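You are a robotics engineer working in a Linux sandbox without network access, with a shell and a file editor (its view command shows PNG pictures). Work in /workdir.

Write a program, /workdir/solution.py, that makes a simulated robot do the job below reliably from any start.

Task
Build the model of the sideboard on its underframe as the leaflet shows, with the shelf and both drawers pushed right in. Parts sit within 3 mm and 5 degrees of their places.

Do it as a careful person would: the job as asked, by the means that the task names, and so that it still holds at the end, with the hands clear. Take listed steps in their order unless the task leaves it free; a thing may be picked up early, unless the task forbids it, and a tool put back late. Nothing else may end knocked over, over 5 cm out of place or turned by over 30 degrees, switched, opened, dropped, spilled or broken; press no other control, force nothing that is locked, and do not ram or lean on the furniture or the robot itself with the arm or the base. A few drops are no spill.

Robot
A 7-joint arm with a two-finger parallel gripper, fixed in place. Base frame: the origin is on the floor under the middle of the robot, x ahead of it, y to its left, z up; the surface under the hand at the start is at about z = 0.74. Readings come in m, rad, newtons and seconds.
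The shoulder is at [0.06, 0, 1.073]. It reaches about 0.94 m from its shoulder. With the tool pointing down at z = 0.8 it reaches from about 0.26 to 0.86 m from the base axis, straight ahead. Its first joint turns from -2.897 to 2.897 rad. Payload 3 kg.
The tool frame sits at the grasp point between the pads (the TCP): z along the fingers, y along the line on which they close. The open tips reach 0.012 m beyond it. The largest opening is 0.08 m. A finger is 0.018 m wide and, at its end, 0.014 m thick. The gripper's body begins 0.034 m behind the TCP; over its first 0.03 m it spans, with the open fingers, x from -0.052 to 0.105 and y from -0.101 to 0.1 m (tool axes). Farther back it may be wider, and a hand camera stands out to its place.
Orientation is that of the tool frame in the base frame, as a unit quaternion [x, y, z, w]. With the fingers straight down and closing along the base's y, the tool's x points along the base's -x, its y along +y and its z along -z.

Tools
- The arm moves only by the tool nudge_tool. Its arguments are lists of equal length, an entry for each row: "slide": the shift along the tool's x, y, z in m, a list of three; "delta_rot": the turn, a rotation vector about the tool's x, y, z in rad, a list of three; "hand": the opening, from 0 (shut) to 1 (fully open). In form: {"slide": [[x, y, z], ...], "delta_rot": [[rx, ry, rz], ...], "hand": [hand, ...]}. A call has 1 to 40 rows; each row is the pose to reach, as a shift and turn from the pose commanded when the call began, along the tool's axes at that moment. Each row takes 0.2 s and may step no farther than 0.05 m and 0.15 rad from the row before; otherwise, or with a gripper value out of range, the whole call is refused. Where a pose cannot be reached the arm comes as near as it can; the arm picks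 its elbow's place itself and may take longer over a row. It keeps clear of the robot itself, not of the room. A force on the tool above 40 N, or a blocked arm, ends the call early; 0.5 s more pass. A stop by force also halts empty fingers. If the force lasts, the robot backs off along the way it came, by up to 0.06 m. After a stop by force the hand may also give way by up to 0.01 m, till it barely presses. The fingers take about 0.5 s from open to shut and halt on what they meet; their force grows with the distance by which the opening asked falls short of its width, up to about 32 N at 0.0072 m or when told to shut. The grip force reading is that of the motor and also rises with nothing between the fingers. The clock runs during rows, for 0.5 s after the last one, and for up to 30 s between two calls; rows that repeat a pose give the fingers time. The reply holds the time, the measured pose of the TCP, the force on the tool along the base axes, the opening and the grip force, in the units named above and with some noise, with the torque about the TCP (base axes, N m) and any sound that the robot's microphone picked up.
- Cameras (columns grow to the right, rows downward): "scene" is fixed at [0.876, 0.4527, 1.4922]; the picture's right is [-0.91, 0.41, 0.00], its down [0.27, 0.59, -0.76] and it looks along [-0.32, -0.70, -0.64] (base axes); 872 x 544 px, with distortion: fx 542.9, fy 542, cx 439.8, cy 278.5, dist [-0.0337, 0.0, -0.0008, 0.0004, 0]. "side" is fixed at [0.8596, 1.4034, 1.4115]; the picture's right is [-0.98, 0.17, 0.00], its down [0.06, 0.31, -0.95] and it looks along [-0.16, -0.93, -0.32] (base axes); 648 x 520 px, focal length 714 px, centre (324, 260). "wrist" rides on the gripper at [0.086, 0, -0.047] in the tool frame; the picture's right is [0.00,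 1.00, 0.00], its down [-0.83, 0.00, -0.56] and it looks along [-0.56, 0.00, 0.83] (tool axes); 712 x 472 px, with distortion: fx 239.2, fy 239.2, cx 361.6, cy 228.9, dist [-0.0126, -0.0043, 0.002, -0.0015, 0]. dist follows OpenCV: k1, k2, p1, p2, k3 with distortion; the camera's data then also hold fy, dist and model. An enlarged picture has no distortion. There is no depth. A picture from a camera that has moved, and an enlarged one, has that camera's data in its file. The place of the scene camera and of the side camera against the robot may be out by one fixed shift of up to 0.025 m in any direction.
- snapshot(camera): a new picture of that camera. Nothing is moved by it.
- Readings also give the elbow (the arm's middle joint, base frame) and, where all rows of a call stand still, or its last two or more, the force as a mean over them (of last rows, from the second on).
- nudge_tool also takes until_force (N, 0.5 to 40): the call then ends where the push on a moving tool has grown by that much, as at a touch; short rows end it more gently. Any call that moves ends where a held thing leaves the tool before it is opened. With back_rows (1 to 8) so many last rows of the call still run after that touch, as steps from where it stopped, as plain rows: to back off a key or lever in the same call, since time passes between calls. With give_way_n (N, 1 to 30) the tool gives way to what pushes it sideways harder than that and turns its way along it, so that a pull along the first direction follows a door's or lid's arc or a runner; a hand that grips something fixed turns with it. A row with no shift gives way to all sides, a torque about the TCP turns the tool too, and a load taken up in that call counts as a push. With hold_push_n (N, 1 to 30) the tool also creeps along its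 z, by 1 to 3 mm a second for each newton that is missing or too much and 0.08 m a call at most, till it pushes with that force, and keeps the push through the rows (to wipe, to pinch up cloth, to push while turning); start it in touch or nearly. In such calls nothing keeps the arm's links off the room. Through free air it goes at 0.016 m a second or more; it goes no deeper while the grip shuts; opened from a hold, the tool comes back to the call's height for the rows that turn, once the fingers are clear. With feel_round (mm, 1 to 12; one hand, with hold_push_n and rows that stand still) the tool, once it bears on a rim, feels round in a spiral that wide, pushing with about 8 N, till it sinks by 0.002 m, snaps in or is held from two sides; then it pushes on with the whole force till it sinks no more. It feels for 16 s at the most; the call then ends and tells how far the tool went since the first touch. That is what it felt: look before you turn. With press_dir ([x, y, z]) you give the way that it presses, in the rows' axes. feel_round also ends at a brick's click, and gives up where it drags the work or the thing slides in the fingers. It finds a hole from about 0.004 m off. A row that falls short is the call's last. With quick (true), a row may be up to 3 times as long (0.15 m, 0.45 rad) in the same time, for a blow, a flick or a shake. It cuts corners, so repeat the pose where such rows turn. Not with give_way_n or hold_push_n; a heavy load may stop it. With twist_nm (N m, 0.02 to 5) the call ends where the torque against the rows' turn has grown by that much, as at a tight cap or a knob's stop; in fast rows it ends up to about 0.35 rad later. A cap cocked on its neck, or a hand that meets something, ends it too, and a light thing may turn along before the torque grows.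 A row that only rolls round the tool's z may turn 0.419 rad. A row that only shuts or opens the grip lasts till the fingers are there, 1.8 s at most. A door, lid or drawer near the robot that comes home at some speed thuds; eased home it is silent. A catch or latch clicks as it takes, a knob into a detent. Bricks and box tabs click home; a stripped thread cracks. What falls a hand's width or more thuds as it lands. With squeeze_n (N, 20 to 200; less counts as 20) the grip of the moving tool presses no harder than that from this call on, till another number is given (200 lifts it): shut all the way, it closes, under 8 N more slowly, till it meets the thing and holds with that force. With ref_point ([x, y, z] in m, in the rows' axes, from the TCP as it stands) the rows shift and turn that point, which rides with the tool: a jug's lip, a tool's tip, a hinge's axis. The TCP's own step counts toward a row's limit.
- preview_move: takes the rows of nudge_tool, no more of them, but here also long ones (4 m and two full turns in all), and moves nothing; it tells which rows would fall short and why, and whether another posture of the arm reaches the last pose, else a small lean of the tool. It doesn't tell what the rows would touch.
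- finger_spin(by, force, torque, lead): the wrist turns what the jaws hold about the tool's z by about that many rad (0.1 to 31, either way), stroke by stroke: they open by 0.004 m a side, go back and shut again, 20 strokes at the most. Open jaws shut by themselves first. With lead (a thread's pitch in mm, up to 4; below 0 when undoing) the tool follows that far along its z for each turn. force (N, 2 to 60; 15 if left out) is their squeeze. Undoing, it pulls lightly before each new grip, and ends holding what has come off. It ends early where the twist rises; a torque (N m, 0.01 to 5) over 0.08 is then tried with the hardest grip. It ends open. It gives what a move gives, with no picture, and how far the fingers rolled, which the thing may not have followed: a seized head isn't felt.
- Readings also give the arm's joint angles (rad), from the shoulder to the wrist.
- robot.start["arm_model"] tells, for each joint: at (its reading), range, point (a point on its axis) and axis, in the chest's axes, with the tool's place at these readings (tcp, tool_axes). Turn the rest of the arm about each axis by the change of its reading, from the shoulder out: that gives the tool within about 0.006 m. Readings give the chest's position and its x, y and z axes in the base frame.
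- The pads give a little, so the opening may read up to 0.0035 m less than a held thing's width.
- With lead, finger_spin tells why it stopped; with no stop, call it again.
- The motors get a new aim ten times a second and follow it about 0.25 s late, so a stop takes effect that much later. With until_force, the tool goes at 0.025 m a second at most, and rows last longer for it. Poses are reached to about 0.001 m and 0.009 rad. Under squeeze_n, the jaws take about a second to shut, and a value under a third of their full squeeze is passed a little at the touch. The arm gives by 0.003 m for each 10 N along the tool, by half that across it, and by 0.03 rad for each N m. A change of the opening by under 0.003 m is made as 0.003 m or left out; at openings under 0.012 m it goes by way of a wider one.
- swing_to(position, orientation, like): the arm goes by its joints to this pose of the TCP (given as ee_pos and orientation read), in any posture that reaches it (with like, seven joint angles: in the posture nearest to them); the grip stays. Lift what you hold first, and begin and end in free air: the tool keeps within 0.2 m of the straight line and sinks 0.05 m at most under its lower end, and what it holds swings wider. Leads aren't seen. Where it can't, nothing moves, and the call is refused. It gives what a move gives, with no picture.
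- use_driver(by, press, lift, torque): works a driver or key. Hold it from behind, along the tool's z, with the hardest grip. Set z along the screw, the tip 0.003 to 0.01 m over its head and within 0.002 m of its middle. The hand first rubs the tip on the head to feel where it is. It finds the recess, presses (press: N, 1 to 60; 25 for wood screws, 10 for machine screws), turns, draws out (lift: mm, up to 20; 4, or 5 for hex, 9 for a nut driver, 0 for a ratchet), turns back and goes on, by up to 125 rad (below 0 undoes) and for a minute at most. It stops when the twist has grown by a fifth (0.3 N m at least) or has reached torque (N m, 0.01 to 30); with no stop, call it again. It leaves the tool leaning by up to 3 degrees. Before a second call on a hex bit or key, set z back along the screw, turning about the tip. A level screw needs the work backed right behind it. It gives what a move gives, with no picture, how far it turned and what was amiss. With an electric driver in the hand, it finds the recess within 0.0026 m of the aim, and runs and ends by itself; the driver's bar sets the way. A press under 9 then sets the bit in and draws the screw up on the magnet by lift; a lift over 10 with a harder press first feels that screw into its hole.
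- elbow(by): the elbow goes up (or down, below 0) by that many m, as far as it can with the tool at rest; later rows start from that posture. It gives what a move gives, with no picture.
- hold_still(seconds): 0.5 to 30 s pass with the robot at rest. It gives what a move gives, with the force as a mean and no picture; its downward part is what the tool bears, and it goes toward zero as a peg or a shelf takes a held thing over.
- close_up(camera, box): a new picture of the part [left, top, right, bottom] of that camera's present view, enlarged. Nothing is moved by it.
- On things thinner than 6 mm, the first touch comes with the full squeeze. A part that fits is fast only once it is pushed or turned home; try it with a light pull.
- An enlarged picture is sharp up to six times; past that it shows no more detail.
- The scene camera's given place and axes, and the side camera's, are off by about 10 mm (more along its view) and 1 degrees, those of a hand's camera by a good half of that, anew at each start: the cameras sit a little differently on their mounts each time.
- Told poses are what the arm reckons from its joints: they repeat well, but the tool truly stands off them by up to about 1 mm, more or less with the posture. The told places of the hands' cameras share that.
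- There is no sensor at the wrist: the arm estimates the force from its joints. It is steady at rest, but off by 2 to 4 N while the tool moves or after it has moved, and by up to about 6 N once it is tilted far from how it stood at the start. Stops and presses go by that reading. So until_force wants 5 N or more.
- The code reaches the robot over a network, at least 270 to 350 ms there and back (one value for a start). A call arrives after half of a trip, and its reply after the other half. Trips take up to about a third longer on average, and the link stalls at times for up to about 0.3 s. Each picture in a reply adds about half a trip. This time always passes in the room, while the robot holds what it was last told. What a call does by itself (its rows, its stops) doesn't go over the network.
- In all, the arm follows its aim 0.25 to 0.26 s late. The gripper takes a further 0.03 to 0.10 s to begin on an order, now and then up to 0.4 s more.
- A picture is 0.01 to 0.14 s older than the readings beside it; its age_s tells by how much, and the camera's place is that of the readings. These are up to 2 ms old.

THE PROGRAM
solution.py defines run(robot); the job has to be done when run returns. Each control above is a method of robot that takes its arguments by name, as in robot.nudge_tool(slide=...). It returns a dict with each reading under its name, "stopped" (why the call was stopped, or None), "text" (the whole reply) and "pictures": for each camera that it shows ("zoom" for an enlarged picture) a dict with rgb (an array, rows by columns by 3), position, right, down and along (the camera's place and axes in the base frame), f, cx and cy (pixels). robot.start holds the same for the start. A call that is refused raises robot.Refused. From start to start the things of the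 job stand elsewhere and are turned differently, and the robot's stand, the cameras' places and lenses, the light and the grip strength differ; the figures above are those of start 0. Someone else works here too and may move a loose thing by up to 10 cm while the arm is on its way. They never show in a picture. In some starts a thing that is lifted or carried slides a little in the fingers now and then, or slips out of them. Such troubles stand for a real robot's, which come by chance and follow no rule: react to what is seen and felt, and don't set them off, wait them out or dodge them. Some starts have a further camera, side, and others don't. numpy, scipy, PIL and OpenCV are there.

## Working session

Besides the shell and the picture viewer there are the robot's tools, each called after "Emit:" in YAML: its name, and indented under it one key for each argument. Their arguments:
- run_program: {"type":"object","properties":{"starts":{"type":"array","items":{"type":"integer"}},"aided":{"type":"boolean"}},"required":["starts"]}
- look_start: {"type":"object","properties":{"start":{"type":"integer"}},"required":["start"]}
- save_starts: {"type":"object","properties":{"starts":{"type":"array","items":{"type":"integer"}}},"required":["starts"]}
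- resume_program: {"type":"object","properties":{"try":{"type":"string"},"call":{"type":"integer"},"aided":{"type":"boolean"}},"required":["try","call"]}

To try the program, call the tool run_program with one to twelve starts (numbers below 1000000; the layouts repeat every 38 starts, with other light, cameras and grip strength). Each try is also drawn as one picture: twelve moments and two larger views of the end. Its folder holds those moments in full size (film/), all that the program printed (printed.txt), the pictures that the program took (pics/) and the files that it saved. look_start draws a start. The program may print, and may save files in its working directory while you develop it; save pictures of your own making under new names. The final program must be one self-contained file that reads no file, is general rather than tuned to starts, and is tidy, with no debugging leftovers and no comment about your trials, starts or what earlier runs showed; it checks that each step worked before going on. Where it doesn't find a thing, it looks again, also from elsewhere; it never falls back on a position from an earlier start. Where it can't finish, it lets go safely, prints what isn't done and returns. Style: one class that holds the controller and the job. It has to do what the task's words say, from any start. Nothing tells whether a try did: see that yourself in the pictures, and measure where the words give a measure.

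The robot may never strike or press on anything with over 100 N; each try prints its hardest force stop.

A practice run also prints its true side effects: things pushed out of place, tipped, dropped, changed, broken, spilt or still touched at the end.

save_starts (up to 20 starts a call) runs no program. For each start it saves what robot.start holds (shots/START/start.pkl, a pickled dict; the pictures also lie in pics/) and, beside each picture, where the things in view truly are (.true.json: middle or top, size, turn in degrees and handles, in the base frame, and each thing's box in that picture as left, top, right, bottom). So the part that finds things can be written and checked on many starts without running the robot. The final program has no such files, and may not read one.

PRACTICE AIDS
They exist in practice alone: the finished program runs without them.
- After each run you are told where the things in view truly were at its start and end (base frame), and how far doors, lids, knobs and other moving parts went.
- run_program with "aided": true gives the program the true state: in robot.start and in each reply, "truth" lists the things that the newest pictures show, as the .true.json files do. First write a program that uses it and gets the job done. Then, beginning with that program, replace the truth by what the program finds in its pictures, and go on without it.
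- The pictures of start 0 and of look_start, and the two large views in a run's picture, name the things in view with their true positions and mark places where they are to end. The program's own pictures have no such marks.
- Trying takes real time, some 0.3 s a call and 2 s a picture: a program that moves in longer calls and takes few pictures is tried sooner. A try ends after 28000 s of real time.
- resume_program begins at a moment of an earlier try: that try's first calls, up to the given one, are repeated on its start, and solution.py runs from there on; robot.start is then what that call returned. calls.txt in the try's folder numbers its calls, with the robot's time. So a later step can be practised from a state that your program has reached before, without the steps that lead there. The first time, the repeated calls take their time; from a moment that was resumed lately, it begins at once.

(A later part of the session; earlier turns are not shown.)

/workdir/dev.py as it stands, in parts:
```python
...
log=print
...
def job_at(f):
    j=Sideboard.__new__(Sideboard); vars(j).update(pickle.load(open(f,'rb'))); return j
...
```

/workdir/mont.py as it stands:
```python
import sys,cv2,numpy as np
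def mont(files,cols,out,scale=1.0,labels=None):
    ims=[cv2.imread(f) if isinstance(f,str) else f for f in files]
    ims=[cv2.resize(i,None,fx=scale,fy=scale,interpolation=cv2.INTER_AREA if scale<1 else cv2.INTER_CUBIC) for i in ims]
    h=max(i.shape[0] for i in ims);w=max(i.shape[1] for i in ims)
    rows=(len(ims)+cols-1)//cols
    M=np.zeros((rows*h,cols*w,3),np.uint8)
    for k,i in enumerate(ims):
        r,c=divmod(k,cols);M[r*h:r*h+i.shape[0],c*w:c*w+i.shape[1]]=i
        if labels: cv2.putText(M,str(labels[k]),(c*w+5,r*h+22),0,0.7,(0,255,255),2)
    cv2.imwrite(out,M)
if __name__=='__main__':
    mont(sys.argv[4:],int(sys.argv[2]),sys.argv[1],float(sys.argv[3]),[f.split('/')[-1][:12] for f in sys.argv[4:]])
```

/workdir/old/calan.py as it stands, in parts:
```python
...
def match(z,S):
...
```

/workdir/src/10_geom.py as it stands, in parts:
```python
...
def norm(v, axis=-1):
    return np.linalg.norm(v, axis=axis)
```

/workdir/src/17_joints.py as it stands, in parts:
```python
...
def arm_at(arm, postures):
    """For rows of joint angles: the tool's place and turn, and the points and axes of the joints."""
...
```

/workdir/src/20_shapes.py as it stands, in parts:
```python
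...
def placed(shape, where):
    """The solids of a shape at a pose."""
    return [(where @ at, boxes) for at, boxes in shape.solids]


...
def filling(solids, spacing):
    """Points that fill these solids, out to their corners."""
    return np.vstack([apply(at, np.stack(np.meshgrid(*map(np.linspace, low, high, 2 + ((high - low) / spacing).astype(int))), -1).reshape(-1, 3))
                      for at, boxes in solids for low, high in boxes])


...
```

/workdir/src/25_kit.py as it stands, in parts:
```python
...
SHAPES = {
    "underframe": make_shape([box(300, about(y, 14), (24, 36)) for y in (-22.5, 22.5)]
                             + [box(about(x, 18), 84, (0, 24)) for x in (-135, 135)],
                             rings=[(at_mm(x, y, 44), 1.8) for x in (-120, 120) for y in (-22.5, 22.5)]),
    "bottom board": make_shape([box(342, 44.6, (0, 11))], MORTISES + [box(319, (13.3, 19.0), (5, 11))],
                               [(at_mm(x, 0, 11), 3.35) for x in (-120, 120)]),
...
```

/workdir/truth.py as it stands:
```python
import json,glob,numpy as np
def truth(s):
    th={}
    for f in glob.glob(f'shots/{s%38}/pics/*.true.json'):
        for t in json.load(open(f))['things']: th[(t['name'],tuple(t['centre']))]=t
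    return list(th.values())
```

View /tmp/m111.png

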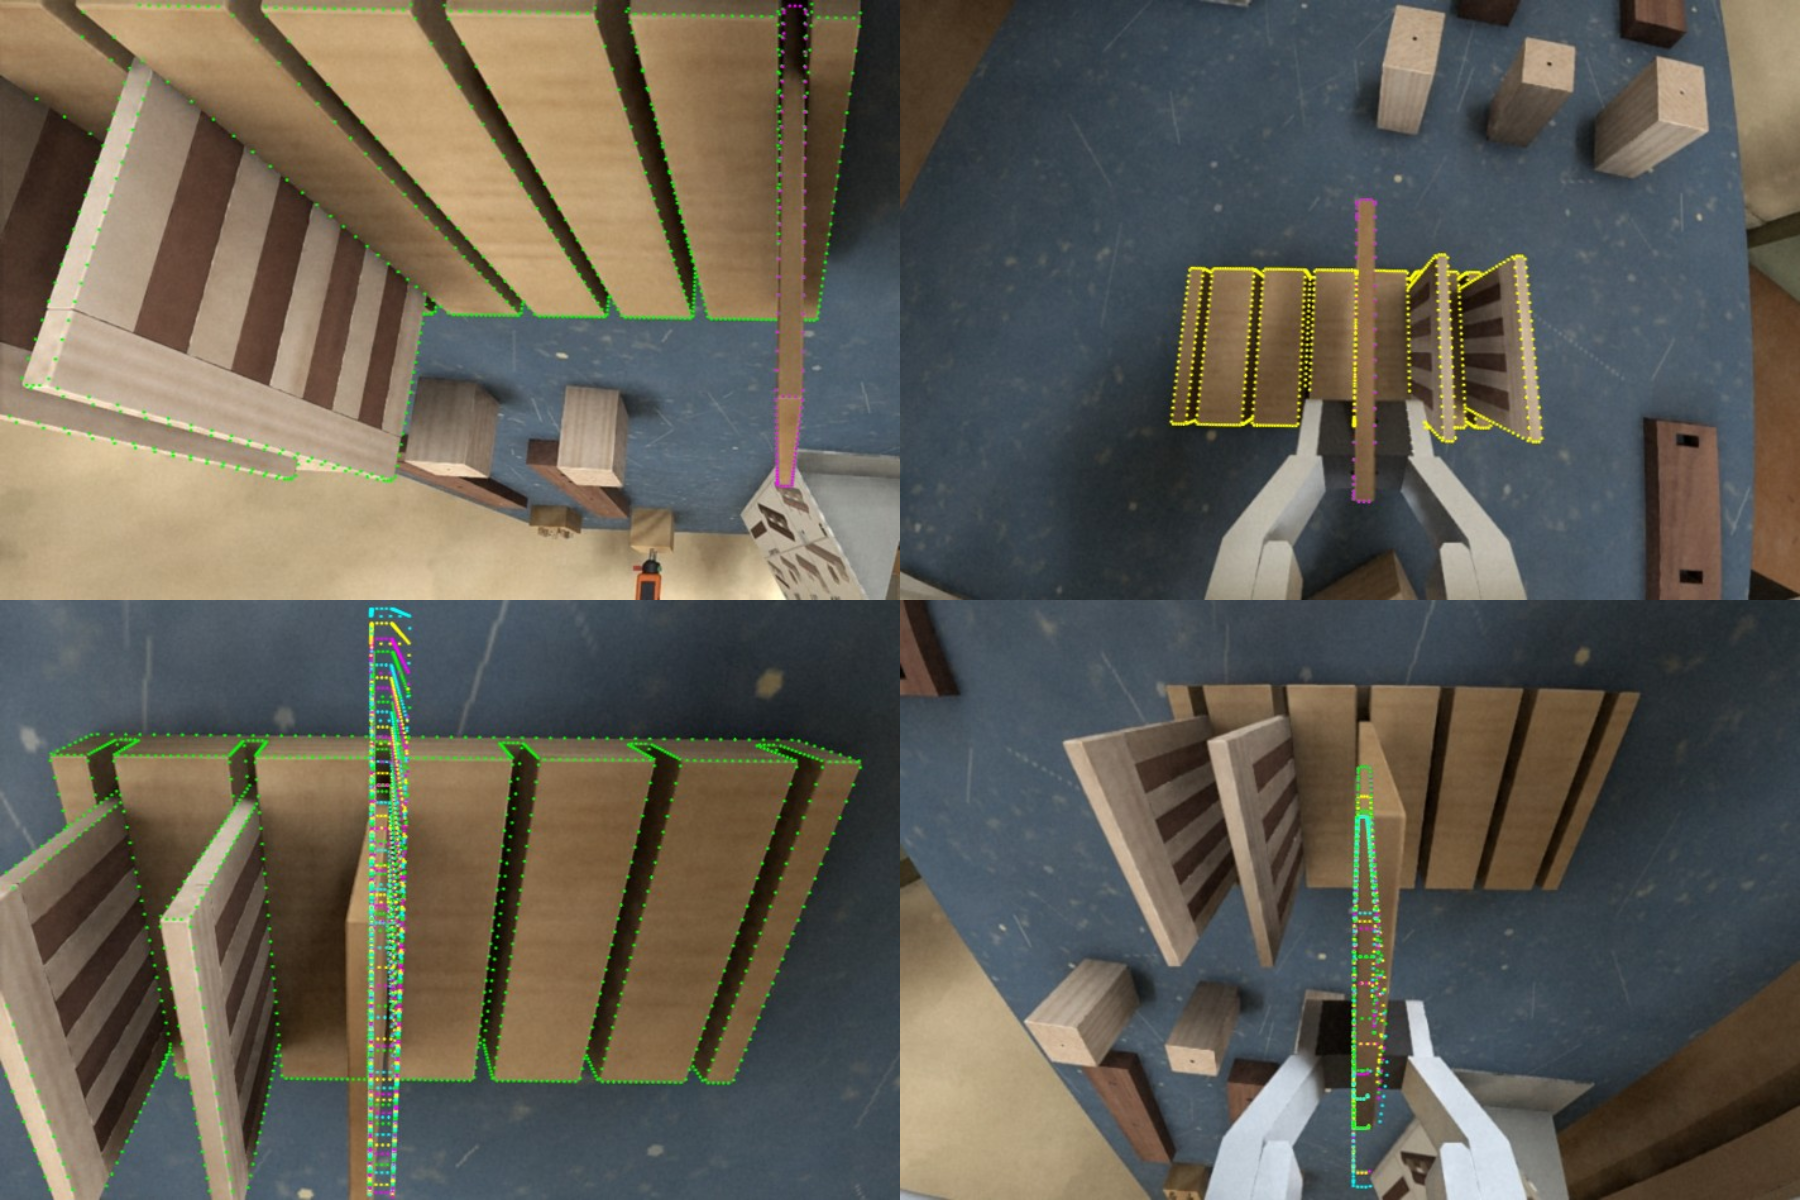

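```bash
cd /workdir && cat src/17_joints.py && sed -n 75,140p src/15_arm.py && cat src/50_robot.py
```

```text
def make_arm(start):
    model = {name: np.array(values) for name, values in start["arm_model"].items()}
    chest = np.array(start["chest position"])
    return SimpleNamespace(at=model["at"], ends=model["range"].T, points=model["point"] + chest,
                           axes=model["axis"] / norm(model["axis"])[:, None], tcp=model["tcp"] + chest,
                           turn=Rotation.from_matrix(model["tool_axes"].T))


def arm_at(arm, postures):
    """For rows of joint angles: the tool's place and turn, and the points and axes of the joints."""
    turn, shift = Rotation.identity(len(postures)), np.zeros((len(postures), 3))
    points, axes = [], []
    for point, axis, angles in zip(arm.points, arm.axes, (postures - arm.at).T):
        points.append(turn.apply(point) + shift)
        axes.append(turn.apply(axis))
        turn = turn * Rotation.from_rotvec(np.outer(angles, axis))
        shift = points[-1] - turn.apply(point)
    return turn.apply(arm.tcp) + shift, turn * arm.turn, np.stack(points, 1), np.stack(axes, 1)


def follow(arm, postures, tool):
    """Bring each posture to the tool pose by the least turns of its joints; also gives how each can swivel there."""
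    for _ in range(3):
        place, turn, points, axes = arm_at(arm, postures)
        miss = np.c_[tool[:3, 3] - place, 0.2 * (Rotation.from_matrix(tool[:3, :3]) * turn.inv()).as_rotvec()]
        slopes = np.concatenate([np.cross(axes, place[:, None] - points), 0.2 * axes], 2)
        inverse = slopes @ np.linalg.inv(slopes.transpose(0, 2, 1) @ slopes + 1e-5 * np.eye(6))
        postures = postures + np.clip(np.einsum("njk,nk->nj", inverse, miss), -0.4, 0.4)
    idle = np.eye(7) - inverse @ slopes.transpose(0, 2, 1)
    swivel = idle[np.arange(len(idle)), norm(idle).argmax(1)]
    return postures, swivel / norm(swivel)[:, None]


def discomfort(arm, postures, tool, blocked):
    """High for postures that miss the pose, are wound up, near a joint's end, near the robot or like a blocked one."""
    place, _, points, axes = arm_at(arm, postures)
    elbow, hand = points[:, 3], np.stack([points[:, 5], points[:, 6], (points[:, 6] + place) / 2], 1)
    shoulder, bulge = np.array([[-0.1], [0], [0.1]]) * axes[:, 1, None], points[:, 5] + 0.08 * axes[:, 5] - 0.1 * axes[:, 4]
    shortfalls = np.c_[(0.25 - np.minimum(postures - arm.ends[0], arm.ends[1] - postures)) / 0.15,
                       (0.23 - norm(hand[:, :, None] - SHOULDER - shoulder[:, None]).min((1, 2))) / 0.05,
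                       (0.195 - norm(bulge[:, None] - SHOULDER - shoulder / 2).min(1)) / 0.024,
                       (0.19 - norm(elbow[:, :2] - MAST)) / 0.07, (1.15 - elbow[:, 2]) / 0.12]
    return ((np.maximum(shortfalls, 0) ** 4).sum(1) + 30 * (shortfalls[:, :7] > 1.55).any(1) + norm(tool[:3, 3] - place) / 0.003
            + 0.1 * postures[:, 2] ** 2 + 0.03 * postures[:, 4] ** 2 + sum(10 * np.exp(-(norm(postures - posture) / 0.4) ** 2) for posture in blocked))


def next_swivel(arm, posture, rows, ahead, blocked):
    """After how many rows the arm should first swivel to get through them and those ahead, to which posture, and how hard it all is."""
    for swivels in (0, 5):
        postures, costs, firsts = np.array([posture]), np.zeros(1), [None]
        for count, row in enumerate(rows + ahead + (rows + ahead)[-1:] * 6):
            before, (postures, ways) = postures, follow(arm, postures, row)
            costs = (costs + 0.5 * discomfort(arm, postures, row, blocked) + (norm(postures - before) / 0.5) ** 4
                     + sum(15 * (norm(before - posture) < 0.15) for posture in blocked if count))
            fresh = np.arange(len(costs) * (count < len(rows) and count % 2 == 0))
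            for _ in range(swivels):
                if not len(fresh):
                    break
                known, fresh = len(costs), np.tile(fresh, 4)
                steps = 0.6 * np.where(np.arange(len(fresh))[:, None] < len(fresh) / 2, ways[fresh], WRIST_ROLL)
                turned, turned_ways = follow(arm, postures[fresh] + steps * np.repeat([1, -1, 1, -1], len(fresh) // 4)[:, None], row)
                added = 0.7 + discomfort(arm, turned, row, blocked) + 100 * (norm(turned - postures[fresh]) > 1.2)
                firsts += [firsts[k] or (count, posture) for k, posture in zip(fresh, turned)]
                postures, ways, costs = np.vstack([postures, turned]), np.vstack([ways, turned_ways]), np.r_[costs, costs[fresh] + added]
                order = np.argsort(costs)
                kept = order[np.sort(np.unique(np.rint(postures[order][:, [2, 4]] / 0.3), axis=0, return_index=True)[1])[:80]]
                postures, ways, costs, firsts = postures[kept], ways[kept], costs[kept], [firsts[k] for k in kept]
                fresh = np.flatnonzero(kept >= known)
        if costs.min() < 1.5:
            break
    return *(firsts[np.argmin(costs)] or (len(rows) - 1, None)), costs.min()
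    return [shifted(start @ pose(turn=spin * part), way * part) for part in np.arange(1, count + 1) / count]


def way_around(start, end):
    """Polar values, a short step apart, on the way round the robot from one set of them to another."""
    change = np.abs(end - start)
    way = np.hypot(change[0] * max(start[1], end[1]), change[1])
    spin = np.hypot(abs((end - start)[[0, 3]].sum()), norm(change[4:])) + change[0] * max(norm(start[4:]), norm(end[4:]))
    return np.linspace(start, end, 1 + int(np.ceil(max(way / STRIDE, spin / 0.045))))[1:]


def polars_round(tool, *radii):
    """The polar values of a tool pose, and of places on rings round it."""
    own = to_polar(tool)
    return [own] + [np.r_[to_polar(shifted(tool, radius * flat(0, 0, 0, yaw_of(tool) + angle)[:3, 0]))[:2], own[2:]]
                    for radius in radii for angle in np.arange(8) * np.pi / 4]


def carried(points, tools):
    """Where these points of the tool are at each of a row of its poses."""
    return points @ tools[:, :3, :3].transpose(0, 2, 1) + tools[:, None, :3, 3]


def lowest_way(stops, points, heights, cruise):
    """Polar values on the way by these stops, as low as a map of heights lets these points of the tool go.

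    With a height to cruise at, the tool climbs to it gently and doesn't dip between the ends.
    """
    polar = np.vstack([stops[0]] + [way_around(a, b) for a, b in zip(stops, stops[1:])])
    ends, steps = np.array([stops[0][2], stops[-1][2]]), np.abs(np.subtract.outer(*[np.arange(len(polar))] * 2))
    spots = carried(points, from_polar(*(polar * (1, 1, 0, 1, 1, 1)).T))
    least = (heights[cells_of(spots)] - spots[..., 2]).max(1)
    least[[0, -1]] = np.maximum(least[[0, -1]], ends)
    if cruise:
        least = np.maximum(least, np.minimum(max(cruise, ends.min()), (ends + 0.4 * STRIDE * steps[:, [0, -1]]).min(1)))
    polar[:, 2] = (least - STRIDE * np.maximum(steps - 2, 0)).max(1)
    return polar


def hand_boxes(opening):
    """Boxes round the fingers, the body, the camera and the wrist, in the tool frame."""
    half = opening / MM / 2
    fingers = [box(width, (side * half, side * (half + thickness)), span) for side in (-1, 1)
               for width, thickness, span in ((18, 14, (-8, 12)), (21, 20, (-20, -8)), (21, 27, (-34, -20)))]
    return np.array(fingers + [box(46, 202, (-55, -34)), box(63, 202, (-100, -55)), box((-52, -28), 60, (-85, -45)),
                               box((30, 107), 30, (-100, -44)), box(96, 96, (-260, -100))])


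def lowest_point(tool, opening):
    return filling([(tool, hand_boxes(opening))], 1)[:, 2].min()


def tool_at(x, y, z, yaw=0, lean=0):
    """A tool pose in a thing's frame (mm, degrees).

    With no yaw it closes along y, its camera toward -x; a lean above zero lifts the camera.
    """
    return at_mm(x, y, z, yaw) @ pose(turn=DOWN) @ pose(turn=(0, np.radians(lean), 0))


def make_grip(tool, width, spare, toll=0):
    """A grip on a part so wide, for which the fingers open so much wider (mm); one with a toll is a second choice."""
    return SimpleNamespace(pose=tool, width=width * MM, opening=min((width + spare) * MM, WIDEST), toll=toll)

# ---------------------------------------------------------------- the job

LYING = np.array([5 * MM, 5 * MM, 0.3 * MM, 0.002, 0.002, 0.1])
TAPS = [(0, 0)] + [(radius * MM * np.cos(angle), radius * MM * np.sin(angle))
                   for radius, count in ((1.3, 4), (2.2, 8)) for angle in np.arange(count) * 2 * np.pi / count]
# Ways to vary a route: how much higher it goes, how far it first goes inward and with what lean, and its toll.
DETOURS = ((0, 0, 0, 0), (0.04, 0, 0, 3), (0.11, 0, 0, 6), (0, 0.01, 0, 9), (0.11, 0.18, 0, 30), (0.05, 0.05, -0.85, 30))
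ROBOT_COLUMN = (EYE, np.array([box((-150, 170), 280, (0, 1200))]))


class Stuck(Exception):
    """The job can't go on."""


class Lost(Exception):
    """The part is no longer in the fingers."""


class Sideboard:
    """Drives the arm and builds the model."""

    def __init__(self, robot):
        self.robot = robot
        self.reply = robot.start
        self.offset = np.zeros(3)
        self.offsets = []
        self.arm = make_arm(robot.start)
        self.aim = self.tool()
        self.aim_doubt = 1.0
        self.opening = WIDEST
        self.correction = EYE
        self.lens = make_view(robot.start["pictures"]["wrist"], WIDEST, EYE)
        self.table = TABLE_HEIGHT
        self.things = []
        self.model = None
        self.held = None
        self.hold = EYE
        self.grip = None
        self.middles = [0.0]
        self.ground = None
        self.failed_grips = []
        self.done = 0

    # ------------------------------------------------------------ moving

    def tool(self):
        """The measured pose of the tool, in the frame in which the wrist camera is told."""
        return pose(self.reply["ee_pos"] + self.offset, Rotation.from_quat(self.reply["orientation"]).as_matrix())

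    def heed(self, reply):
        """Keep the readings of a move, and see that the part is still in the fingers."""
        self.reply = reply
        if self.held:
            gone = reply["gripper_width"] < self.grip.width / 3
            if reply["stopped"] or not gone:
                self.held.pose = self.tool() @ self.hold
            if gone:
                self.held, self.aim, self.aim_doubt = None, self.tool(), 1.0
                log('LOST', reply['stopped'])  #DEV
                raise Lost

    def send(self, rows, free=True, **options):
        """Go through these poses; tells whether the arm got to the last one.

        Rows count from the commanded pose, which is never told, so it is reckoned along and
        drawn toward the readings whenever the tool stands free.
        """
        while rows:
            steps = list(itertools.takewhile(lambda step: norm(rotvec(step)) < 2.9, (inv(self.aim) @ row for row in rows[:ROWS])))
            self.heed(self.robot.nudge_tool(slide=[step[:3, 3].tolist() for step in steps],
                                            delta_rot=[rotvec(step).tolist() for step in steps],
                                            hand=[self.opening / WIDEST] * len(steps), **options))
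            self.aim, rows = rows[len(steps) - 1], rows[len(steps):]
            miss = inv(self.aim) @ self.tool()
            if self.reply["stopped"] or norm(miss[:3, 3]) > 0.012 or norm(rotvec(miss)) > 0.06:
                self.aim, self.aim_doubt = self.tool(), 1.0
                return False
            if free:
                way = max(norm(step[:3, 3]) for step in steps)
                shift_doubt = self.aim_doubt * (1 + (way / 0.08) ** 2)
                self.aim = self.aim @ pose(miss[:3, 3] * shift_doubt / (1 + shift_doubt),
                                           rotvec(miss) * self.aim_doubt / (1 + self.aim_doubt))
                self.aim_doubt = self.aim_doubt / (1 + self.aim_doubt) + 0.002
        return True

    def line(self, goal, step=0.02, rest=1, **options):
        return self.send(rows_between(self.aim, goal, step) + [goal] * rest, **options)

    def set_hand(self, opening, **options):
        self.opening = float(np.clip(opening, 0, WIDEST))
        self.send([self.aim], free=False, **options)

    def stands(self, thing, without=()):
        return not any(thing is other for other in (self.held, *without))

    def solids(self, *without):
        """All that stands on the table."""
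        return [solid for thing in self.things if self.stands(thing, without) for solid in placed(SHAPES[thing.kind], thing.pose)]

    def travel(self, goal, *then):
        """Go to a pose in free air so that the arm also gets to the poses after it; a wound-up arm starts anew."""
        ahead = [row for a, b in zip((goal, *then), then) for row in rows_between(a, b)]
        for _ in range(3):
            if self.steer(goal, ahead):
                return
            self.unwind()
        raise Stuck("the arm doesn't get to where it has to be")

    def steer(self, goal, ahead):
        """Go to a pose, swivelling the arm on the way so that it also gets through the rows ahead; tells whether it is there."""
        blocked, margin, misses, idle = [], 0.025, 0, 0

        def plan(rows):
            return next_swivel(self.arm, self.reply["joint angles"], [self.aim] + rows, ahead, blocked)

        def easiest_route():
            tried = []
            for higher, inward, lean, toll in DETOURS:
                rows = self.route(goal, margin + higher, inward, lean)
                tried.append((plan(rows)[2] + toll, rows))
                log('     plan cost %.1f' % tried[-1][0], higher, inward)  #DEV
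                if min(cost for cost, _ in tried) < 20 + toll / 2:
                    break
            return min(tried, key=lambda route: route[0])[1]

        rows = easiest_route()
        while rows and misses < 3:
            count, posture, cost = plan(rows)
            if idle > 5 or cost > 15 and count > 4:
                count, posture = 4, None
            if not self.send(rows[:count]):
                blocked.append(self.reply["joint angles"])
                margin, misses = margin + 0.08 * bool(self.reply["stopped"]), misses + 1
                rows = easiest_route()
            elif posture is None:
                rows, idle = rows[count:], 0
            else:
                rows, idle = rows[count:] or [goal], 1 + idle * (count == 0 or count == len(rows) == 1)
                self.swing(self.tool(), posture)
                miss = norm(posture - self.reply["joint angles"])
                blocked += [posture] * bool(miss > 0.35)
                idle += 2 * (miss > 0.15)
        return norm(goal[:3, 3] - self.aim[:3, 3]) < 0.04 and norm(rotvec(inv(goal) @ self.aim)) < 0.3

    def unwind(self):
        """Lift the hand high over the table and bring the arm to its plain posture."""
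        log('NOTE unwind')  #DEV
        self.line(within_reach(shifted(self.aim, UP * max(0, self.table + 0.33 - self.aim[2, 3]))), ROW_SHIFT)
        bearing, _, height = to_polar(self.aim)[:3]
        if height > self.table + 0.22:
            self.swing(from_polar(bearing, 0.45, self.table + 0.38), np.r_[bearing, PLAIN_POSTURE])

    def swing(self, tool, posture):
        """Have the robot take the posture nearest to this one that gives this tool pose, if it can."""
        with suppress(self.robot.Refused):
            self.heed(self.robot.swing_to(position=(tool[:3, 3] - self.offset).tolist(), like=posture.tolist(),
                                          orientation=Rotation.from_matrix(tool[:3, :3]).as_quat().tolist()))
            self.aim, self.aim_doubt = self.tool(), 1.0
        log('     swivel', posture, np.array(self.reply['joint angles']), pv(inv(tool) @ self.tool()), self.reply['stopped'] or '')  #DEV

    def hazards(self):
        """A map of how hard it is to get a part back that falls there: on or behind the model, by the table's edge or on the robot."""
        back = apply(self.model.pose, np.array(list(itertools.product((-0.6, 0.6), (0.02, 0.5), [0]))))
        model = apply(self.model.pose, corners(SHAPES["bottom board"]) * (1, 2, 1))
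        gap = np.vstack([model, apply(self.all_of("leaflet")[0].pose, corners(SHAPES["leaflet"]))])
        return (2 * (depth_map(model) > -0.03) + np.clip(depth_map(back) / 0.02, 0, 1) * np.clip(9 + depth_map(gap) / 0.015, 2, 9)
                + np.interp(self.ground, (-0.03, 0.08), (7, 0)) + 100 * height_map([ROBOT_COLUMN], 0.01))

    def route(self, goal, margin, inward, lean):
        """Rows to the goal, clear of all things; a part in the hand goes low and, where it can, over bare table in front.

        With inward, they begin by going so far toward the robot and leaning the hand so, which gives the wrist room to turn.
        """
        if margin < 0.05 and norm(goal[:3, 3] - self.aim[:3, 3]) < 0.03 and norm(rotvec(inv(goal) @ self.aim)) < 0.3:
            return rows_between(self.aim, goal) + [goal]
        tops = height_map(self.solids(), 0.016)
        heights = np.maximum(tops, self.table + 0.02) + margin
        points = filling([(EYE, hand_boxes(max(self.opening, self.reply["gripper_width"])))], 0.02)
        if self.held:
            load = filling([(self.hold, SHAPES[self.held.kind].hull[None])], 0.02)
            points = np.vstack([points, load])
            risks = (tops > 0) + 4 * (tops > self.table + 0.06) + self.hazards()

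        def cost(polar):
            tools = from_polar(*polar.T)
            awkward = 4 * cramp(polar) + np.maximum(0, [stretch(tools) - ARM_LENGTH + 0.02, 0.26 - stretch(tools)]).sum(0) / 0.004
            if self.held:
                awkward += 4 * risks[cells_of(carried(load, tools))].mean(1) + (polar[:, 2] - self.table) / 0.05
            return np.sum(1 + awkward) + np.abs(np.diff(polar[:, 2])).sum() / 0.02

        def best_way(firsts, lasts):
            ways = ((first, last, lowest_way([start, first, last, end], points, heights, 0 if self.held else self.table + 0.125))
                    for first in firsts for last in lasts if min(first[1], last[1]) >= min(start[1], end[1], NEAREST) - MM)
            return min(ways, key=lambda way: cost(way[2]))

        start, end = to_polar(self.aim), to_polar(goal)
        firsts, lasts = (polars_round(tool, 0.13, *wider * bool(self.held)) for tool, wider in ((self.aim, [0.22, 0.33]), (goal, [0.26])))
        first, last, way = best_way([np.r_[start[0], max(start[1] - inward, 0.36), start[2:4], 0, lean]] if inward else firsts, lasts)
        if self.held and not inward:
            first, last, way = best_way(polars_round(from_polar(*first), 0.06), polars_round(from_polar(*last), 0.05, 0.1))
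        across = [within_reach(tool) for tool in from_polar(*way.T)]
        stops = [self.aim, across[0], *across[:-1:3], across[-1], across[-1], goal, goal]
        return [row for a, b in zip(stops, stops[1:]) for row in rows_between(a, b, ROW_SHIFT + MM, ROW_TURN + 0.005)]

    # ------------------------------------------------------------ seeing

    def look(self, points=None):
        """A view from the wrist, enlarged to these points if any are given."""
        reply = None
        if points is not None:
            view = self.lens
            view.pose = self.tool() @ CAMERA_MOUNT @ self.correction
            size = np.array(view.image.shape[1::-1])
            pixels = project(view, points)
            pixels = pixels[in_picture(view, pixels)]
            if len(pixels):
                low, high = pixels.min(0), pixels.max(0)
                half = size / 2 * np.clip(((high - low + 30) / size).max(), 0.17, 1)
                middle = np.clip((low + high) / 2, half, size - half)
                if half[0] < 0.42 * size[0]:
                    reply = self.robot.close_up(camera="wrist", box=np.r_[middle - half, middle + half].astype(int).tolist())
        reply = reply or self.robot.snapshot(camera="wrist")
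        view = make_view(next(iter(reply["pictures"].values())), self.reply["gripper_width"], self.correction)
        self.offsets.append(view.tool[:3, 3] - self.reply["ee_pos"])
        change = np.median(self.offsets[-9:], 0) - self.offset
        self.offset, self.aim = self.offset + change, shifted(self.aim, change)
        if self.held:
            view.hand += placed(SHAPES[self.held.kind], view.tool @ self.hold)
        return view

    def add(self, kind, where, base=None, seat=None):
        self.things.append(SimpleNamespace(kind=kind, pose=where, home=where, handled=False, faint=False, base=base, seat=seat))
        return self.things[-1]

    def all_of(self, kind):
        return [thing for thing in self.things if thing.kind == kind]

    def members(self, base):
        return [thing for thing in self.things if thing.base is base]

    def whole(self, base, *without):
        """The shape of a thing with all that sits in it."""
        return join([(SHAPES[part.kind], inv(base.pose) @ part.pose) for part in [base] + self.members(base) if self.stands(part, without)])

    def shift_whole(self, base, where):
        for part in self.members(base):
            part.pose = where @ inv(base.pose) @ part.pose
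        base.pose = where

    def find(self, views, shape, levels, middle, reach, without=(), two_ways=True, rest=EYE, count=10):
        """Places for a shape that rests so on the table, clear of the known things and of each other, the best first."""
        others, resting = self.solids(*without), join([(shape, rest)])
        taken, fits, seen = others + [ROBOT_COLUMN], [], []

        def is_free(where):
            return clearance([(where @ rest, shape.hull[None])], taken) > -8 * MM

        for guess in filter(is_free, likely_poses(views, resting, self.table, levels, middle, reach, np.pi * (2 - two_ways), count)):
            guess = search_pose(views, resting, guess, others, (5 * MM, 5 * MM, 0, 0, 0, 0.04), 4)
            fits += [fit_pose(views, resting, guess @ turn, others, LYING) for turn in (EYE, HALF_TURN)[:1 + two_ways]]
        for fit in sorted(fits, key=lambda fit: -fit.support):
            if fit.count > 40 and is_free(fit.pose):
                fit.pose = fit.pose @ rest
                seen.append(fit)
                taken.append((fit.pose, shape.hull[None]))
        return seen

    def survey(self):
        """Look over the table, learn how the camera sits, and find the kit."""
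        scene = self.robot.start["pictures"]["scene"]
        spot = scene["position"] + scene["along"] * (self.table - scene["position"][2]) / scene["along"][2]
        bearing = np.arctan2(*(spot - SHOULDER)[1::-1])
        middle = from_polar(bearing, 0.45, self.table)[:3, 3]
        side = 1 if to_polar(self.aim)[0] > bearing else -1
        self.line(shifted(self.aim, UP * (1.1 - self.aim[2, 3])), 0.04, 0)
        tours = ([(0.65 * side, 0.38, 1.08), (0.55 * side, 0.54, 1.1, 0.9 * side), (0.1 * side, 0.52, 1.08, 1.7), (0, 0.42, 1.1, 3.0, 0, -0.3),
                  (0, 0.36, 1.04), (-0.1 * side, 0.52, 1.08, -1.5), (-0.55 * side, 0.54, 1.1, -0.9 * side), (-0.65 * side, 0.38, 1.08)],
                 [(-side, 0.5, 1.06, 0.8), (-0.3 * side, 0.45, 1.03, 0.5), (0.3 * side, 0.45, 1.03, -0.5), (side, 0.5, 1.06, -0.8)])
        views = []
        for tour in tours:
            for turn, *rest in tour:
                self.travel(from_polar(bearing + turn, *rest))
                views.append(self.look())
            self.correction, self.table, marks = calibrate(views, middle)
            if marks > 60 and self.find_kit(views, middle):
                return
        raise Stuck("the kit was not found on the table")

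    def find_kit(self, views, middle):
        self.things = []
        for kind, number, least in (("bottom board", 2, 0.7), ("top board", 2, 0.7), ("underframe", 1, 0.65), ("upright rack", 1, 0.55),
                                    ("panel rack", 1, 0.55), ("drawer", 2, 0.62), ("leaflet", 1, 0.6)):
            contents = RACK_CONTENTS.get(kind, [])
            shape = join([(SHAPES[kind], EYE)] + [(SHAPES[name], in_slot(k)) for k, name in enumerate(contents)])
            fits = self.find(views, shape, LEVELS[kind], middle, 0.65, two_ways=kind not in ("upright rack", "leaflet"))[:number]
            if len(fits) < number or fits[-1].support < least:
                return False
            for fit in fits:
                if kind == "underframe" and fit.pose[:3, 1] @ (fit.pose[:3, 3] - SHOULDER) < 0:
                    fit.pose = fit.pose @ HALF_TURN
                base = self.add(kind, fit.pose)
                if kind == "drawer":
                    self.tell_front(views, base)
                for k, name in enumerate(contents):
                    self.add(name, fit.pose @ in_slot(k), base, in_slot(k))
        self.model = self.all_of("underframe")[0]
        feet = np.vstack([apply(thing.pose, corners(SHAPES[thing.kind]))[:, :2] for thing in self.things if thing.kind != "leaflet"])
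        self.ground = depth_map(feet)
        return True

    def tell_front(self, views, drawer):
        """Turn what is known of a drawer so that its dark wall is its front."""
        rims = np.array([[(x, y, 39) for x in range(-24, 25, 4)] for y in (-37.5, 37.5)]) * MM
        front, back = brightness(views, apply(drawer.pose, rims), self.solids(drawer))
        log('     front %.2f' % (front / back))  #DEV
        if front > back:
            drawer.pose = drawer.pose @ HALF_TURN
```

```bash
cd /workdir && for r in 040_start60 040_start63 044_start48 046_start111 046_start85 046_start86 037_start47 037_start51 037_start57; do echo == $r; grep -B1 "leant on" runs/$r/log.txt | grep -v '^--' | paste - - | sed -E "s/.*^//; s/err \[[^]]*\]//; s/\{'the forearm leant on something, up to ([0-9]+) N.*/ LEAN \1/" | cut -c1-170 | awk 'NR<=4 || NR%12==0'; done; sed -n 299,303p runs/046_start111/calls.txt | cut -c1-400; cat dev.py | head -60
```

```text
== 040_start60
 209 t446 send n11 {'until_force': 8}  F[-2.8, 0.5, -0.9] q0.0,1.1,-0.8,1.5,-0.2,0.5,1.4 w4.5  stopped in row 9: the arm was blocked (forearm on something outside); the c
 210 t448 send n4   F[-1.1, -1.0, -1.2] q0.0,1.0,-0.8,1.5,-0.2,0.5,1.4 w4.3  	        LEAN 11
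 217 t458 send n11 {'until_force': 8}  F[-2.0, -0.7, -1.2] q0.0,1.1,-0.8,1.5,-0.2,0.5,1.4 w4.5  stopped in row 8: the arm was blocked (forearm on something outside); the 
 218 t460 send n4   F[-2.1, -0.2, -1.3] q0.0,1.1,-0.8,1.5,-0.2,0.5,1.4 w4.3  	        LEAN 12
== 040_start63
 191 t421 send n9 {'until_force': 9}  F[-1.0, -1.9, 0.5] q0.8,1.1,-0.7,1.4,-0.2,0.4,1.4 w19.2  	        LEAN 9
 192 t423 send n1   F[-0.6, -1.85, 0.74] q0.8,1.1,-0.7,1.4,-0.2,0.4,1.4 w4.5  	        LEAN 8
 193 t425 send n6   F[-1.7, -1.2, 1.2] q0.8,1.0,-0.7,1.5,-0.2,0.4,1.3 w4.5  	        LEAN 7
 200 t435 send n4   F[-0.7, -2.5, 0.3] q0.8,1.0,-0.8,1.6,-0.2,0.3,1.4 w4.5  	        LEAN 11
 208 t453 send n7   F[-1.1, -0.6, 0.8] q0.8,1.0,-0.8,1.6,-0.2,0.3,1.4 w4.5  	        LEAN 11
 225 t484 send n7   F[-0.6, -2.0, 0.5] q0.8,1.0,-0.8,1.6,-0.2,0.3,1.4 w4.5  	        LEAN 17
 242 t516 send n7   F[-1.0, -2.0, -0.1] q0.8,1.0,-0.8,1.6,-0.2,0.3,1.4 w4.5  	        LEAN 21
 350 t751 send n8 {'until_force': 9}  F[0.0, -1.4, 0.2] q0.5,1.1,-0.3,1.2,-0.7,0.6,-1.5 w19.2  	        LEAN 7
== 044_start48
 342 t718 send n8 {'until_force': 9}  F[1.0, 3.3, 0.5] q0.0,0.9,-0.4,1.5,-1.5,0.2,-1.0 w80.0  	        LEAN 26
 343 t720 send n1   F[1.65, 3.17, -0.81] q0.0,0.9,-0.4,1.5,-1.4,0.2,-1.0 w74.7  	        LEAN 28
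 344 t722 send n6   F[1.2, 3.3, -1.8] q0.0,0.8,-0.4,1.6,-1.4,0.3,-1.1 w74.7  	        LEAN 24
== 046_start111
 301 t659 send n9 {'until_force': 9}  F[2.5, 2.1, -1.9] q-0.5,1.2,-0.9,1.4,0.0,0.5,1.4 w19.0  stopped in row 7: the arm was blocked (forearm on something outside); the co
 302 t661 send n4   F[1.7, 0.7, -2.5] q-0.4,1.1,-0.9,1.4,0.0,0.6,1.3 w19.0  	        LEAN 14
== 046_start85
 416 t870 send n8 {'until_force': 9}  F[0.5, 3.2, -0.2] q-0.3,1.2,-0.0,1.0,-1.4,0.0,-1.7 w79.6  	        LEAN 5
 417 t872 send n1   F[0.43, 3.32, -0.02] q-0.3,1.2,-0.0,1.0,-1.4,0.0,-1.7 w74.4  	        LEAN 5
== 046_start86
 449 t934 send n8 {'until_force': 9}  F[-0.3, 0.9, -0.3] q0.3,1.0,-0.7,1.6,-1.0,0.1,-1.2 w79.9  stopped in row 5: the arm was blocked (forearm on something outside); the 
 450 t935 send n4   F[-0.5, 0.6, -3.1] q0.2,0.9,-0.7,1.6,-1.0,0.1,-1.3 w79.9  	        LEAN 17
 454 t941 send n8 {'until_force': 9}  F[1.3, 0.1, -1.3] q0.3,1.0,-0.7,1.5,-1.0,0.1,-1.2 w79.9  stopped in row 8: the arm was blocked (forearm on something outside); the c
 455 t943 send n4   F[-0.6, 0.8, -1.9] q0.2,0.9,-0.7,1.6,-1.0,0.1,-1.3 w79.9  	        LEAN 11
== 037_start47
 346 t715 send n8 {'until_force': 9}  F[-3.0, 0.8, 1.4] q-0.4,1.2,0.2,1.0,-1.6,0.1,-1.7 w79.7  	        LEAN 14
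 347 t717 send n1   F[-2.77, 0.36, 3.54] q-0.4,1.2,0.2,1.0,-1.6,0.1,-1.7 w74.5  	        LEAN 14
 348 t719 send n6   F[-2.2, 1.2, 0.3] q-0.4,1.1,0.2,1.1,-1.5,0.1,-1.8 w74.5  	        LEAN 5
== 037_start51
 236 t516 send n9 {'until_force': 9}  F[-1.5, 1.6, 2.1] q1.0,1.2,-0.8,1.5,0.1,0.1,0.9 w19.5  	        LEAN 12
 237 t517 send n1   F[-0.78, 1.35, 2.24] q1.0,1.1,-0.8,1.5,0.1,0.1,0.9 w4.7  	        LEAN 12
 238 t519 send n6   F[-2.2, 1.0, 0.4] q1.0,1.0,-0.8,1.6,0.1,0.2,0.9 w4.7  	        LEAN 7
== 037_start57
 172 t371 send n9 {'until_force': 9}  F[0.1, 0.2, -0.9] q0.8,1.1,-0.8,1.4,-0.1,0.5,1.4 w18.9  stopped in row 7: the arm was blocked (forearm on something outside); the co
 173 t372 send n4   F[0.5, -0.2, 1.2] q0.8,1.1,-0.8,1.4,-0.1,0.6,1.3 w18.9  	        LEAN 9
 217 t461 send n9 {'until_force': 9}  F[1.1, 0.0, 0.8] q0.7,1.2,-0.6,1.1,-0.3,0.6,1.5 w18.9  	        LEAN 21
 218 t462 send n1   F[0.03, -0.34, 7.66] q0.7,1.2,-0.6,1.1,-0.3,0.6,1.5 w4.4  	        LEAN 21
299 654.8 s close_up
300 656.9 s nudge_tool
301 659.1 s nudge_tool
302 660.9 s nudge_tool
303 666.9 s nudge_tool
import pickle,sys,glob,time,json
exec(compile(''.join(open(f).read() for f in sorted(glob.glob('/workdir/src/[0-8]*.py'))),'src','exec'))
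log=print
from mont import mont
from truth import truth
np.set_printoptions(suppress=True,precision=2,linewidth=200)
def surveys():
    return {int(f.split('start')[1].split('/')[0]):f for f in sorted(glob.glob('runs/00[89]*/survey.pkl'))}
def middle(s):
    sc=pickle.load(open(f'shots/{s%38}/start.pkl','rb'))['pictures']['scene']; q=sc['position']+sc['along']*(0.74-sc['position'][2])/sc['along'][2]
    return from_polar(np.arctan2(q[1],q[0]-.06),0.45,0)[:3,3]
def draw(v,items,scale=1,col=(0,255,0)):
    im=cv2.resize(v.image[...,::-1].clip(0,255).astype(np.uint8),None,fx=scale,fy=scale,interpolation=cv2.INTER_CUBIC)
    for sh,w,oth in items:
        for u in project(v,apply(w,sh.points[visible_edges(v,sh,w,oth)])):
            cv2.circle(im,tuple((((u+0.5)*scale-0.5)*16).astype(int)),12,col,-1,cv2.LINE_AA,4)
    return im
def load_pics(run):
    out=[]
    for f in sorted(glob.glob(f'runs/{run}/pics/*.json')):
        if 'true' in f: continue
        d=json.load(open(f)); d['file']=f[:-5]+'.png'; out.append(d)
    return out
def get_pic(d):
    p={k:(np.array(v) if isinstance(v,list) else v) for k,v in d.items()}; p['rgb']=cv2.imread(d['file'])[...,::-1]; return p
def job_at(f):
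    j=Sideboard.__new__(Sideboard); vars(j).update(pickle.load(open(f,'rb'))); return j
def pv(a):
    return '[%s | %s]' % (' '.join('%.2f' % v for v in a[:3, 3] * 1e3), ' '.join('%.1f' % v for v in rotvec(a) * 1e3))
def view_at(run,n,j,opening):
    f=glob.glob(f'runs/{run}/pics/{n:03d}_*.json'); f=[x for x in f if 'true' not in x and ('wrist' in x or 'zoom' in x)][0]
    d=json.load(open(f)); d['file']=f[:-5]+'.png'
    return make_view(get_pic(d),opening,j.correction)
def ck_of(run,label):
    n=[int(l.split()[1]) for l in open(f'runs/{run}/log.txt') if l.startswith('CK') and label+' real' in l][-1]
    return job_at(f'runs/{run}/ck{n:04d}.pkl')
```

```bash
cd /workdir && cat > /tmp/lean.py <<'E'
import sys; sys.path[:0]=['/workdir','/workdir/x']
from dev import *
import re
def polar_of(txt): return np.array([float(x) for x in txt.split()])
for run,call in (('046_start111',301),('040_start60',209),('040_start63',191),('040_start63',350),('044_start48',342),('046_start85',416),('046_start86',449),('037_start47',346),('037_start51',236),('037_start57',172),('037_start57',217)):
    L=open(f'runs/{run}/log.txt').read().split('\n')
    k=[i for i,l in enumerate(L) if re.match(r' *%d t'%call,l)][0]
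    q=np.array([float(x) for x in re.search(r' q([-0-9.,]+) ',L[k]).group(1).split(',')])
    note=[l for l in L[:k] if l.startswith(('NOTE near','MOUNT','NOTE down','NOTE drag'))][-1]
    cks=[int(l.split()[1]) for l in L[:k] if l.startswith('CK')][-1]
    j=job_at(f'runs/{run}/ck{cks:04d}.pkl')
    place,turn,pts,axes=arm_at(j.arm,q[None])
    print(run,call,note[:140]); print('   q',q,'tcp',place[0],'elbow',pts[0,3],'wrist',pts[0,5],'j7',pts[0,6],'toolz',turn.as_matrix()[0][:,2])
    seg=np.linspace(pts[0,3],pts[0,5],20)
    d=[(norm(filling(placed(SHAPES[t.kind],t.pose),0.01)[:,None]-seg).min(),t.kind) for t in j.things]
    print('   near',[(round(a,3),b) for a,b in sorted(d)[:3]])
E
python3 /tmp/lean.py
```

```text
046_start111 301 NOTE near effort 0.03 [0.00 29.30 85.00 | 1760.0 1760.0 -729.0] [-1.17  0.79  0.83 -1.   -0.66 -0.42]
   q [-0.5  1.2 -0.9  1.4  0.   0.5  1.4] tcp [ 0.33 -0.75  0.86] elbow [ 0.3  -0.21  1.14] wrist [ 0.36 -0.56  0.98] j7 [ 0.38 -0.69  0.92] toolz [-0.43 -0.61 -0.67]
   near [(np.float64(0.139), 'upright'), (np.float64(0.186), 'door'), (np.float64(0.195), 'grooved upright')]
040_start60 209 NOTE near effort 0.61 [0.00 25.75 85.00 | 1760.0 1760.0 -729.0] [-0.62  0.8   0.83 -0.99 -0.66 -0.43]
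   q [ 0.   1.1 -0.8  1.5 -0.2  0.5  1.4] tcp [ 0.65 -0.49  0.84] elbow [ 0.37 -0.06  1.17] wrist [ 0.58 -0.33  0.98] j7 [ 0.66 -0.42  0.91] toolz [-0.11 -0.72 -0.69]
   near [(np.float64(0.12), 'upright'), (np.float64(0.174), 'grooved upright'), (np.float64(0.182), 'door')]
040_start63 191 NOTE near effort 0.61 [0.00 25.75 85.00 | 1760.0 1760.0 -729.0] [ 0.19  0.8   0.83 -0.84 -0.59 -0.53]
   q [ 0.8  1.1 -0.7  1.4 -0.2  0.4  1.4] tcp [0.84 0.19 0.84] elbow [0.31 0.19 1.16] wrist [0.66 0.21 0.98] j7 [0.78 0.23 0.92] toolz [ 0.57 -0.39 -0.72]
   near [(np.float64(0.098), 'upright'), (np.float64(0.124), 'grooved upright'), (np.float64(0.182), 'grooved upright')]
040_start63 350 NOTE near effort 0.07 [0.00 29.30 85.00 | 1760.0 -1760.0 729.0] [ 0.22  0.82  0.83  2.26 -0.61 -0.51]
   q [ 0.5  1.1 -0.3  1.2 -0.7  0.6 -1.5] tcp [0.85 0.19 0.81] elbow [0.35 0.13 1.15] wrist [0.69 0.21 0.96] j7 [0.8  0.23 0.88] toolz [ 0.53 -0.42 -0.74]
   near [(np.float64(0.093), 'upright'), (np.float64(0.126), 'grooved upright'), (np.float64(0.133), 'narrow panel')]
044_start48 342 MOUNT shelf effort 0.08 polar [-0.28  0.78  0.82  2.57 -0.49 -0.76]
   q [ 0.   0.9 -0.4  1.5 -1.5  0.2 -1. ] tcp [ 0.81 -0.22  0.85] elbow [ 0.35 -0.03  1.21] wrist [ 0.66 -0.18  1.01] j7 [ 0.75 -0.17  0.91] toolz [ 0.56 -0.56 -0.61]
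   near [(np.float64(0.131), 'top board'), (np.float64(0.136), 'upright'), (np.float64(0.144), 'top board')]
046_start85 416 MOUNT shelf effort 0.09 polar [-0.2   0.85  0.82  3.03 -0.1  -0.91]
   q [-0.3  1.2 -0.   1.  -1.4  0.  -1.7] tcp [ 0.91 -0.17  0.84] elbow [ 0.37 -0.1   1.11] wrist [ 0.71 -0.2   0.95] j7 [ 0.83 -0.15  0.9 ] toolz [ 0.77 -0.24 -0.59]
   near [(np.float64(0.11), 'top board'), (np.float64(0.118), 'upright'), (np.float64(0.123), 'wide panel')]
046_start86 449 MOUNT shelf effort 0.08 polar [-0.29  0.78  0.82  2.57 -0.49 -0.77]
   q [ 0.3  1.  -0.7  1.6 -1.   0.1 -1.2] tcp [ 0.8  -0.19  0.83] elbow [0.36 0.04 1.19] wrist [ 0.65 -0.13  0.98] j7 [ 0.75 -0.13  0.89] toolz [ 0.51 -0.58 -0.64]
   near [(np.float64(0.116), 'top board'), (np.float64(0.118), 'top board'), (np.float64(0.12), 'upright')]
037_start47 346 MOUNT shelf effort 0.09 polar [-0.19  0.85  0.82  3.03 -0.1  -0.91]
   q [-0.4  1.2  0.2  1.  -1.6  0.1 -1.7] tcp [ 0.91 -0.17  0.85] elbow [ 0.36 -0.11  1.11] wrist [ 0.71 -0.2   0.96] j7 [ 0.83 -0.15  0.9 ] toolz [ 0.77 -0.25 -0.59]
   near [(np.float64(0.116), 'top board'), (np.float64(0.123), 'upright'), (np.float64(0.128), 'wide panel')]
037_start51 236 NOTE near effort 0.02 [0.00 29.30 85.00 | 1760.0 1760.0 -729.0] [ 0.33  0.8   0.83 -0.61 -0.45 -0.64]
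   q [ 1.   1.2 -0.8  1.5  0.1  0.1  0.9] tcp [0.81 0.28 0.83] elbow [0.28 0.23 1.13] wrist [0.61 0.25 0.93] j7 [0.74 0.3  0.89] toolz [ 0.72 -0.19 -0.67]
   near [(np.float64(0.1), 'upright'), (np.float64(0.161), 'drawer'), (np.float64(0.165), 'bottom board')]
037_start57 172 NOTE near effort 0.61 [0.00 25.75 85.00 | 1760.0 1760.0 -729.0] [ 0.18  0.8   0.83 -0.96 -0.64 -0.45]
   q [ 0.8  1.1 -0.8  1.4 -0.1  0.5  1.4] tcp [0.85 0.12 0.87] elbow [0.32 0.18 1.17] wrist [0.68 0.17 1.01] j7 [0.8  0.17 0.95] toolz [ 0.51 -0.5  -0.7 ]
   near [(np.float64(0.138), 'upright'), (np.float64(0.18), 'grooved upright'), (np.float64(0.209), 'door')]
037_start57 217 NOTE near effort 0.61 [0.00 25.75 85.00 | 1760.0 1760.0 -729.0] [ 0.2   0.83  0.83 -0.98 -0.66 -0.44]
   q [ 0.7  1.2 -0.6  1.1 -0.3  0.6  1.5] tcp [0.87 0.22 0.84] elbow [0.33 0.17 1.12] wrist [0.69 0.25 0.98] j7 [0.81 0.26 0.91] toolz [ 0.57 -0.43 -0.7 ]
   near [(np.float64(0.107), 'upright'), (np.float64(0.143), 'grooved upright'), (np.float64(0.185), 'grooved upright')]
```

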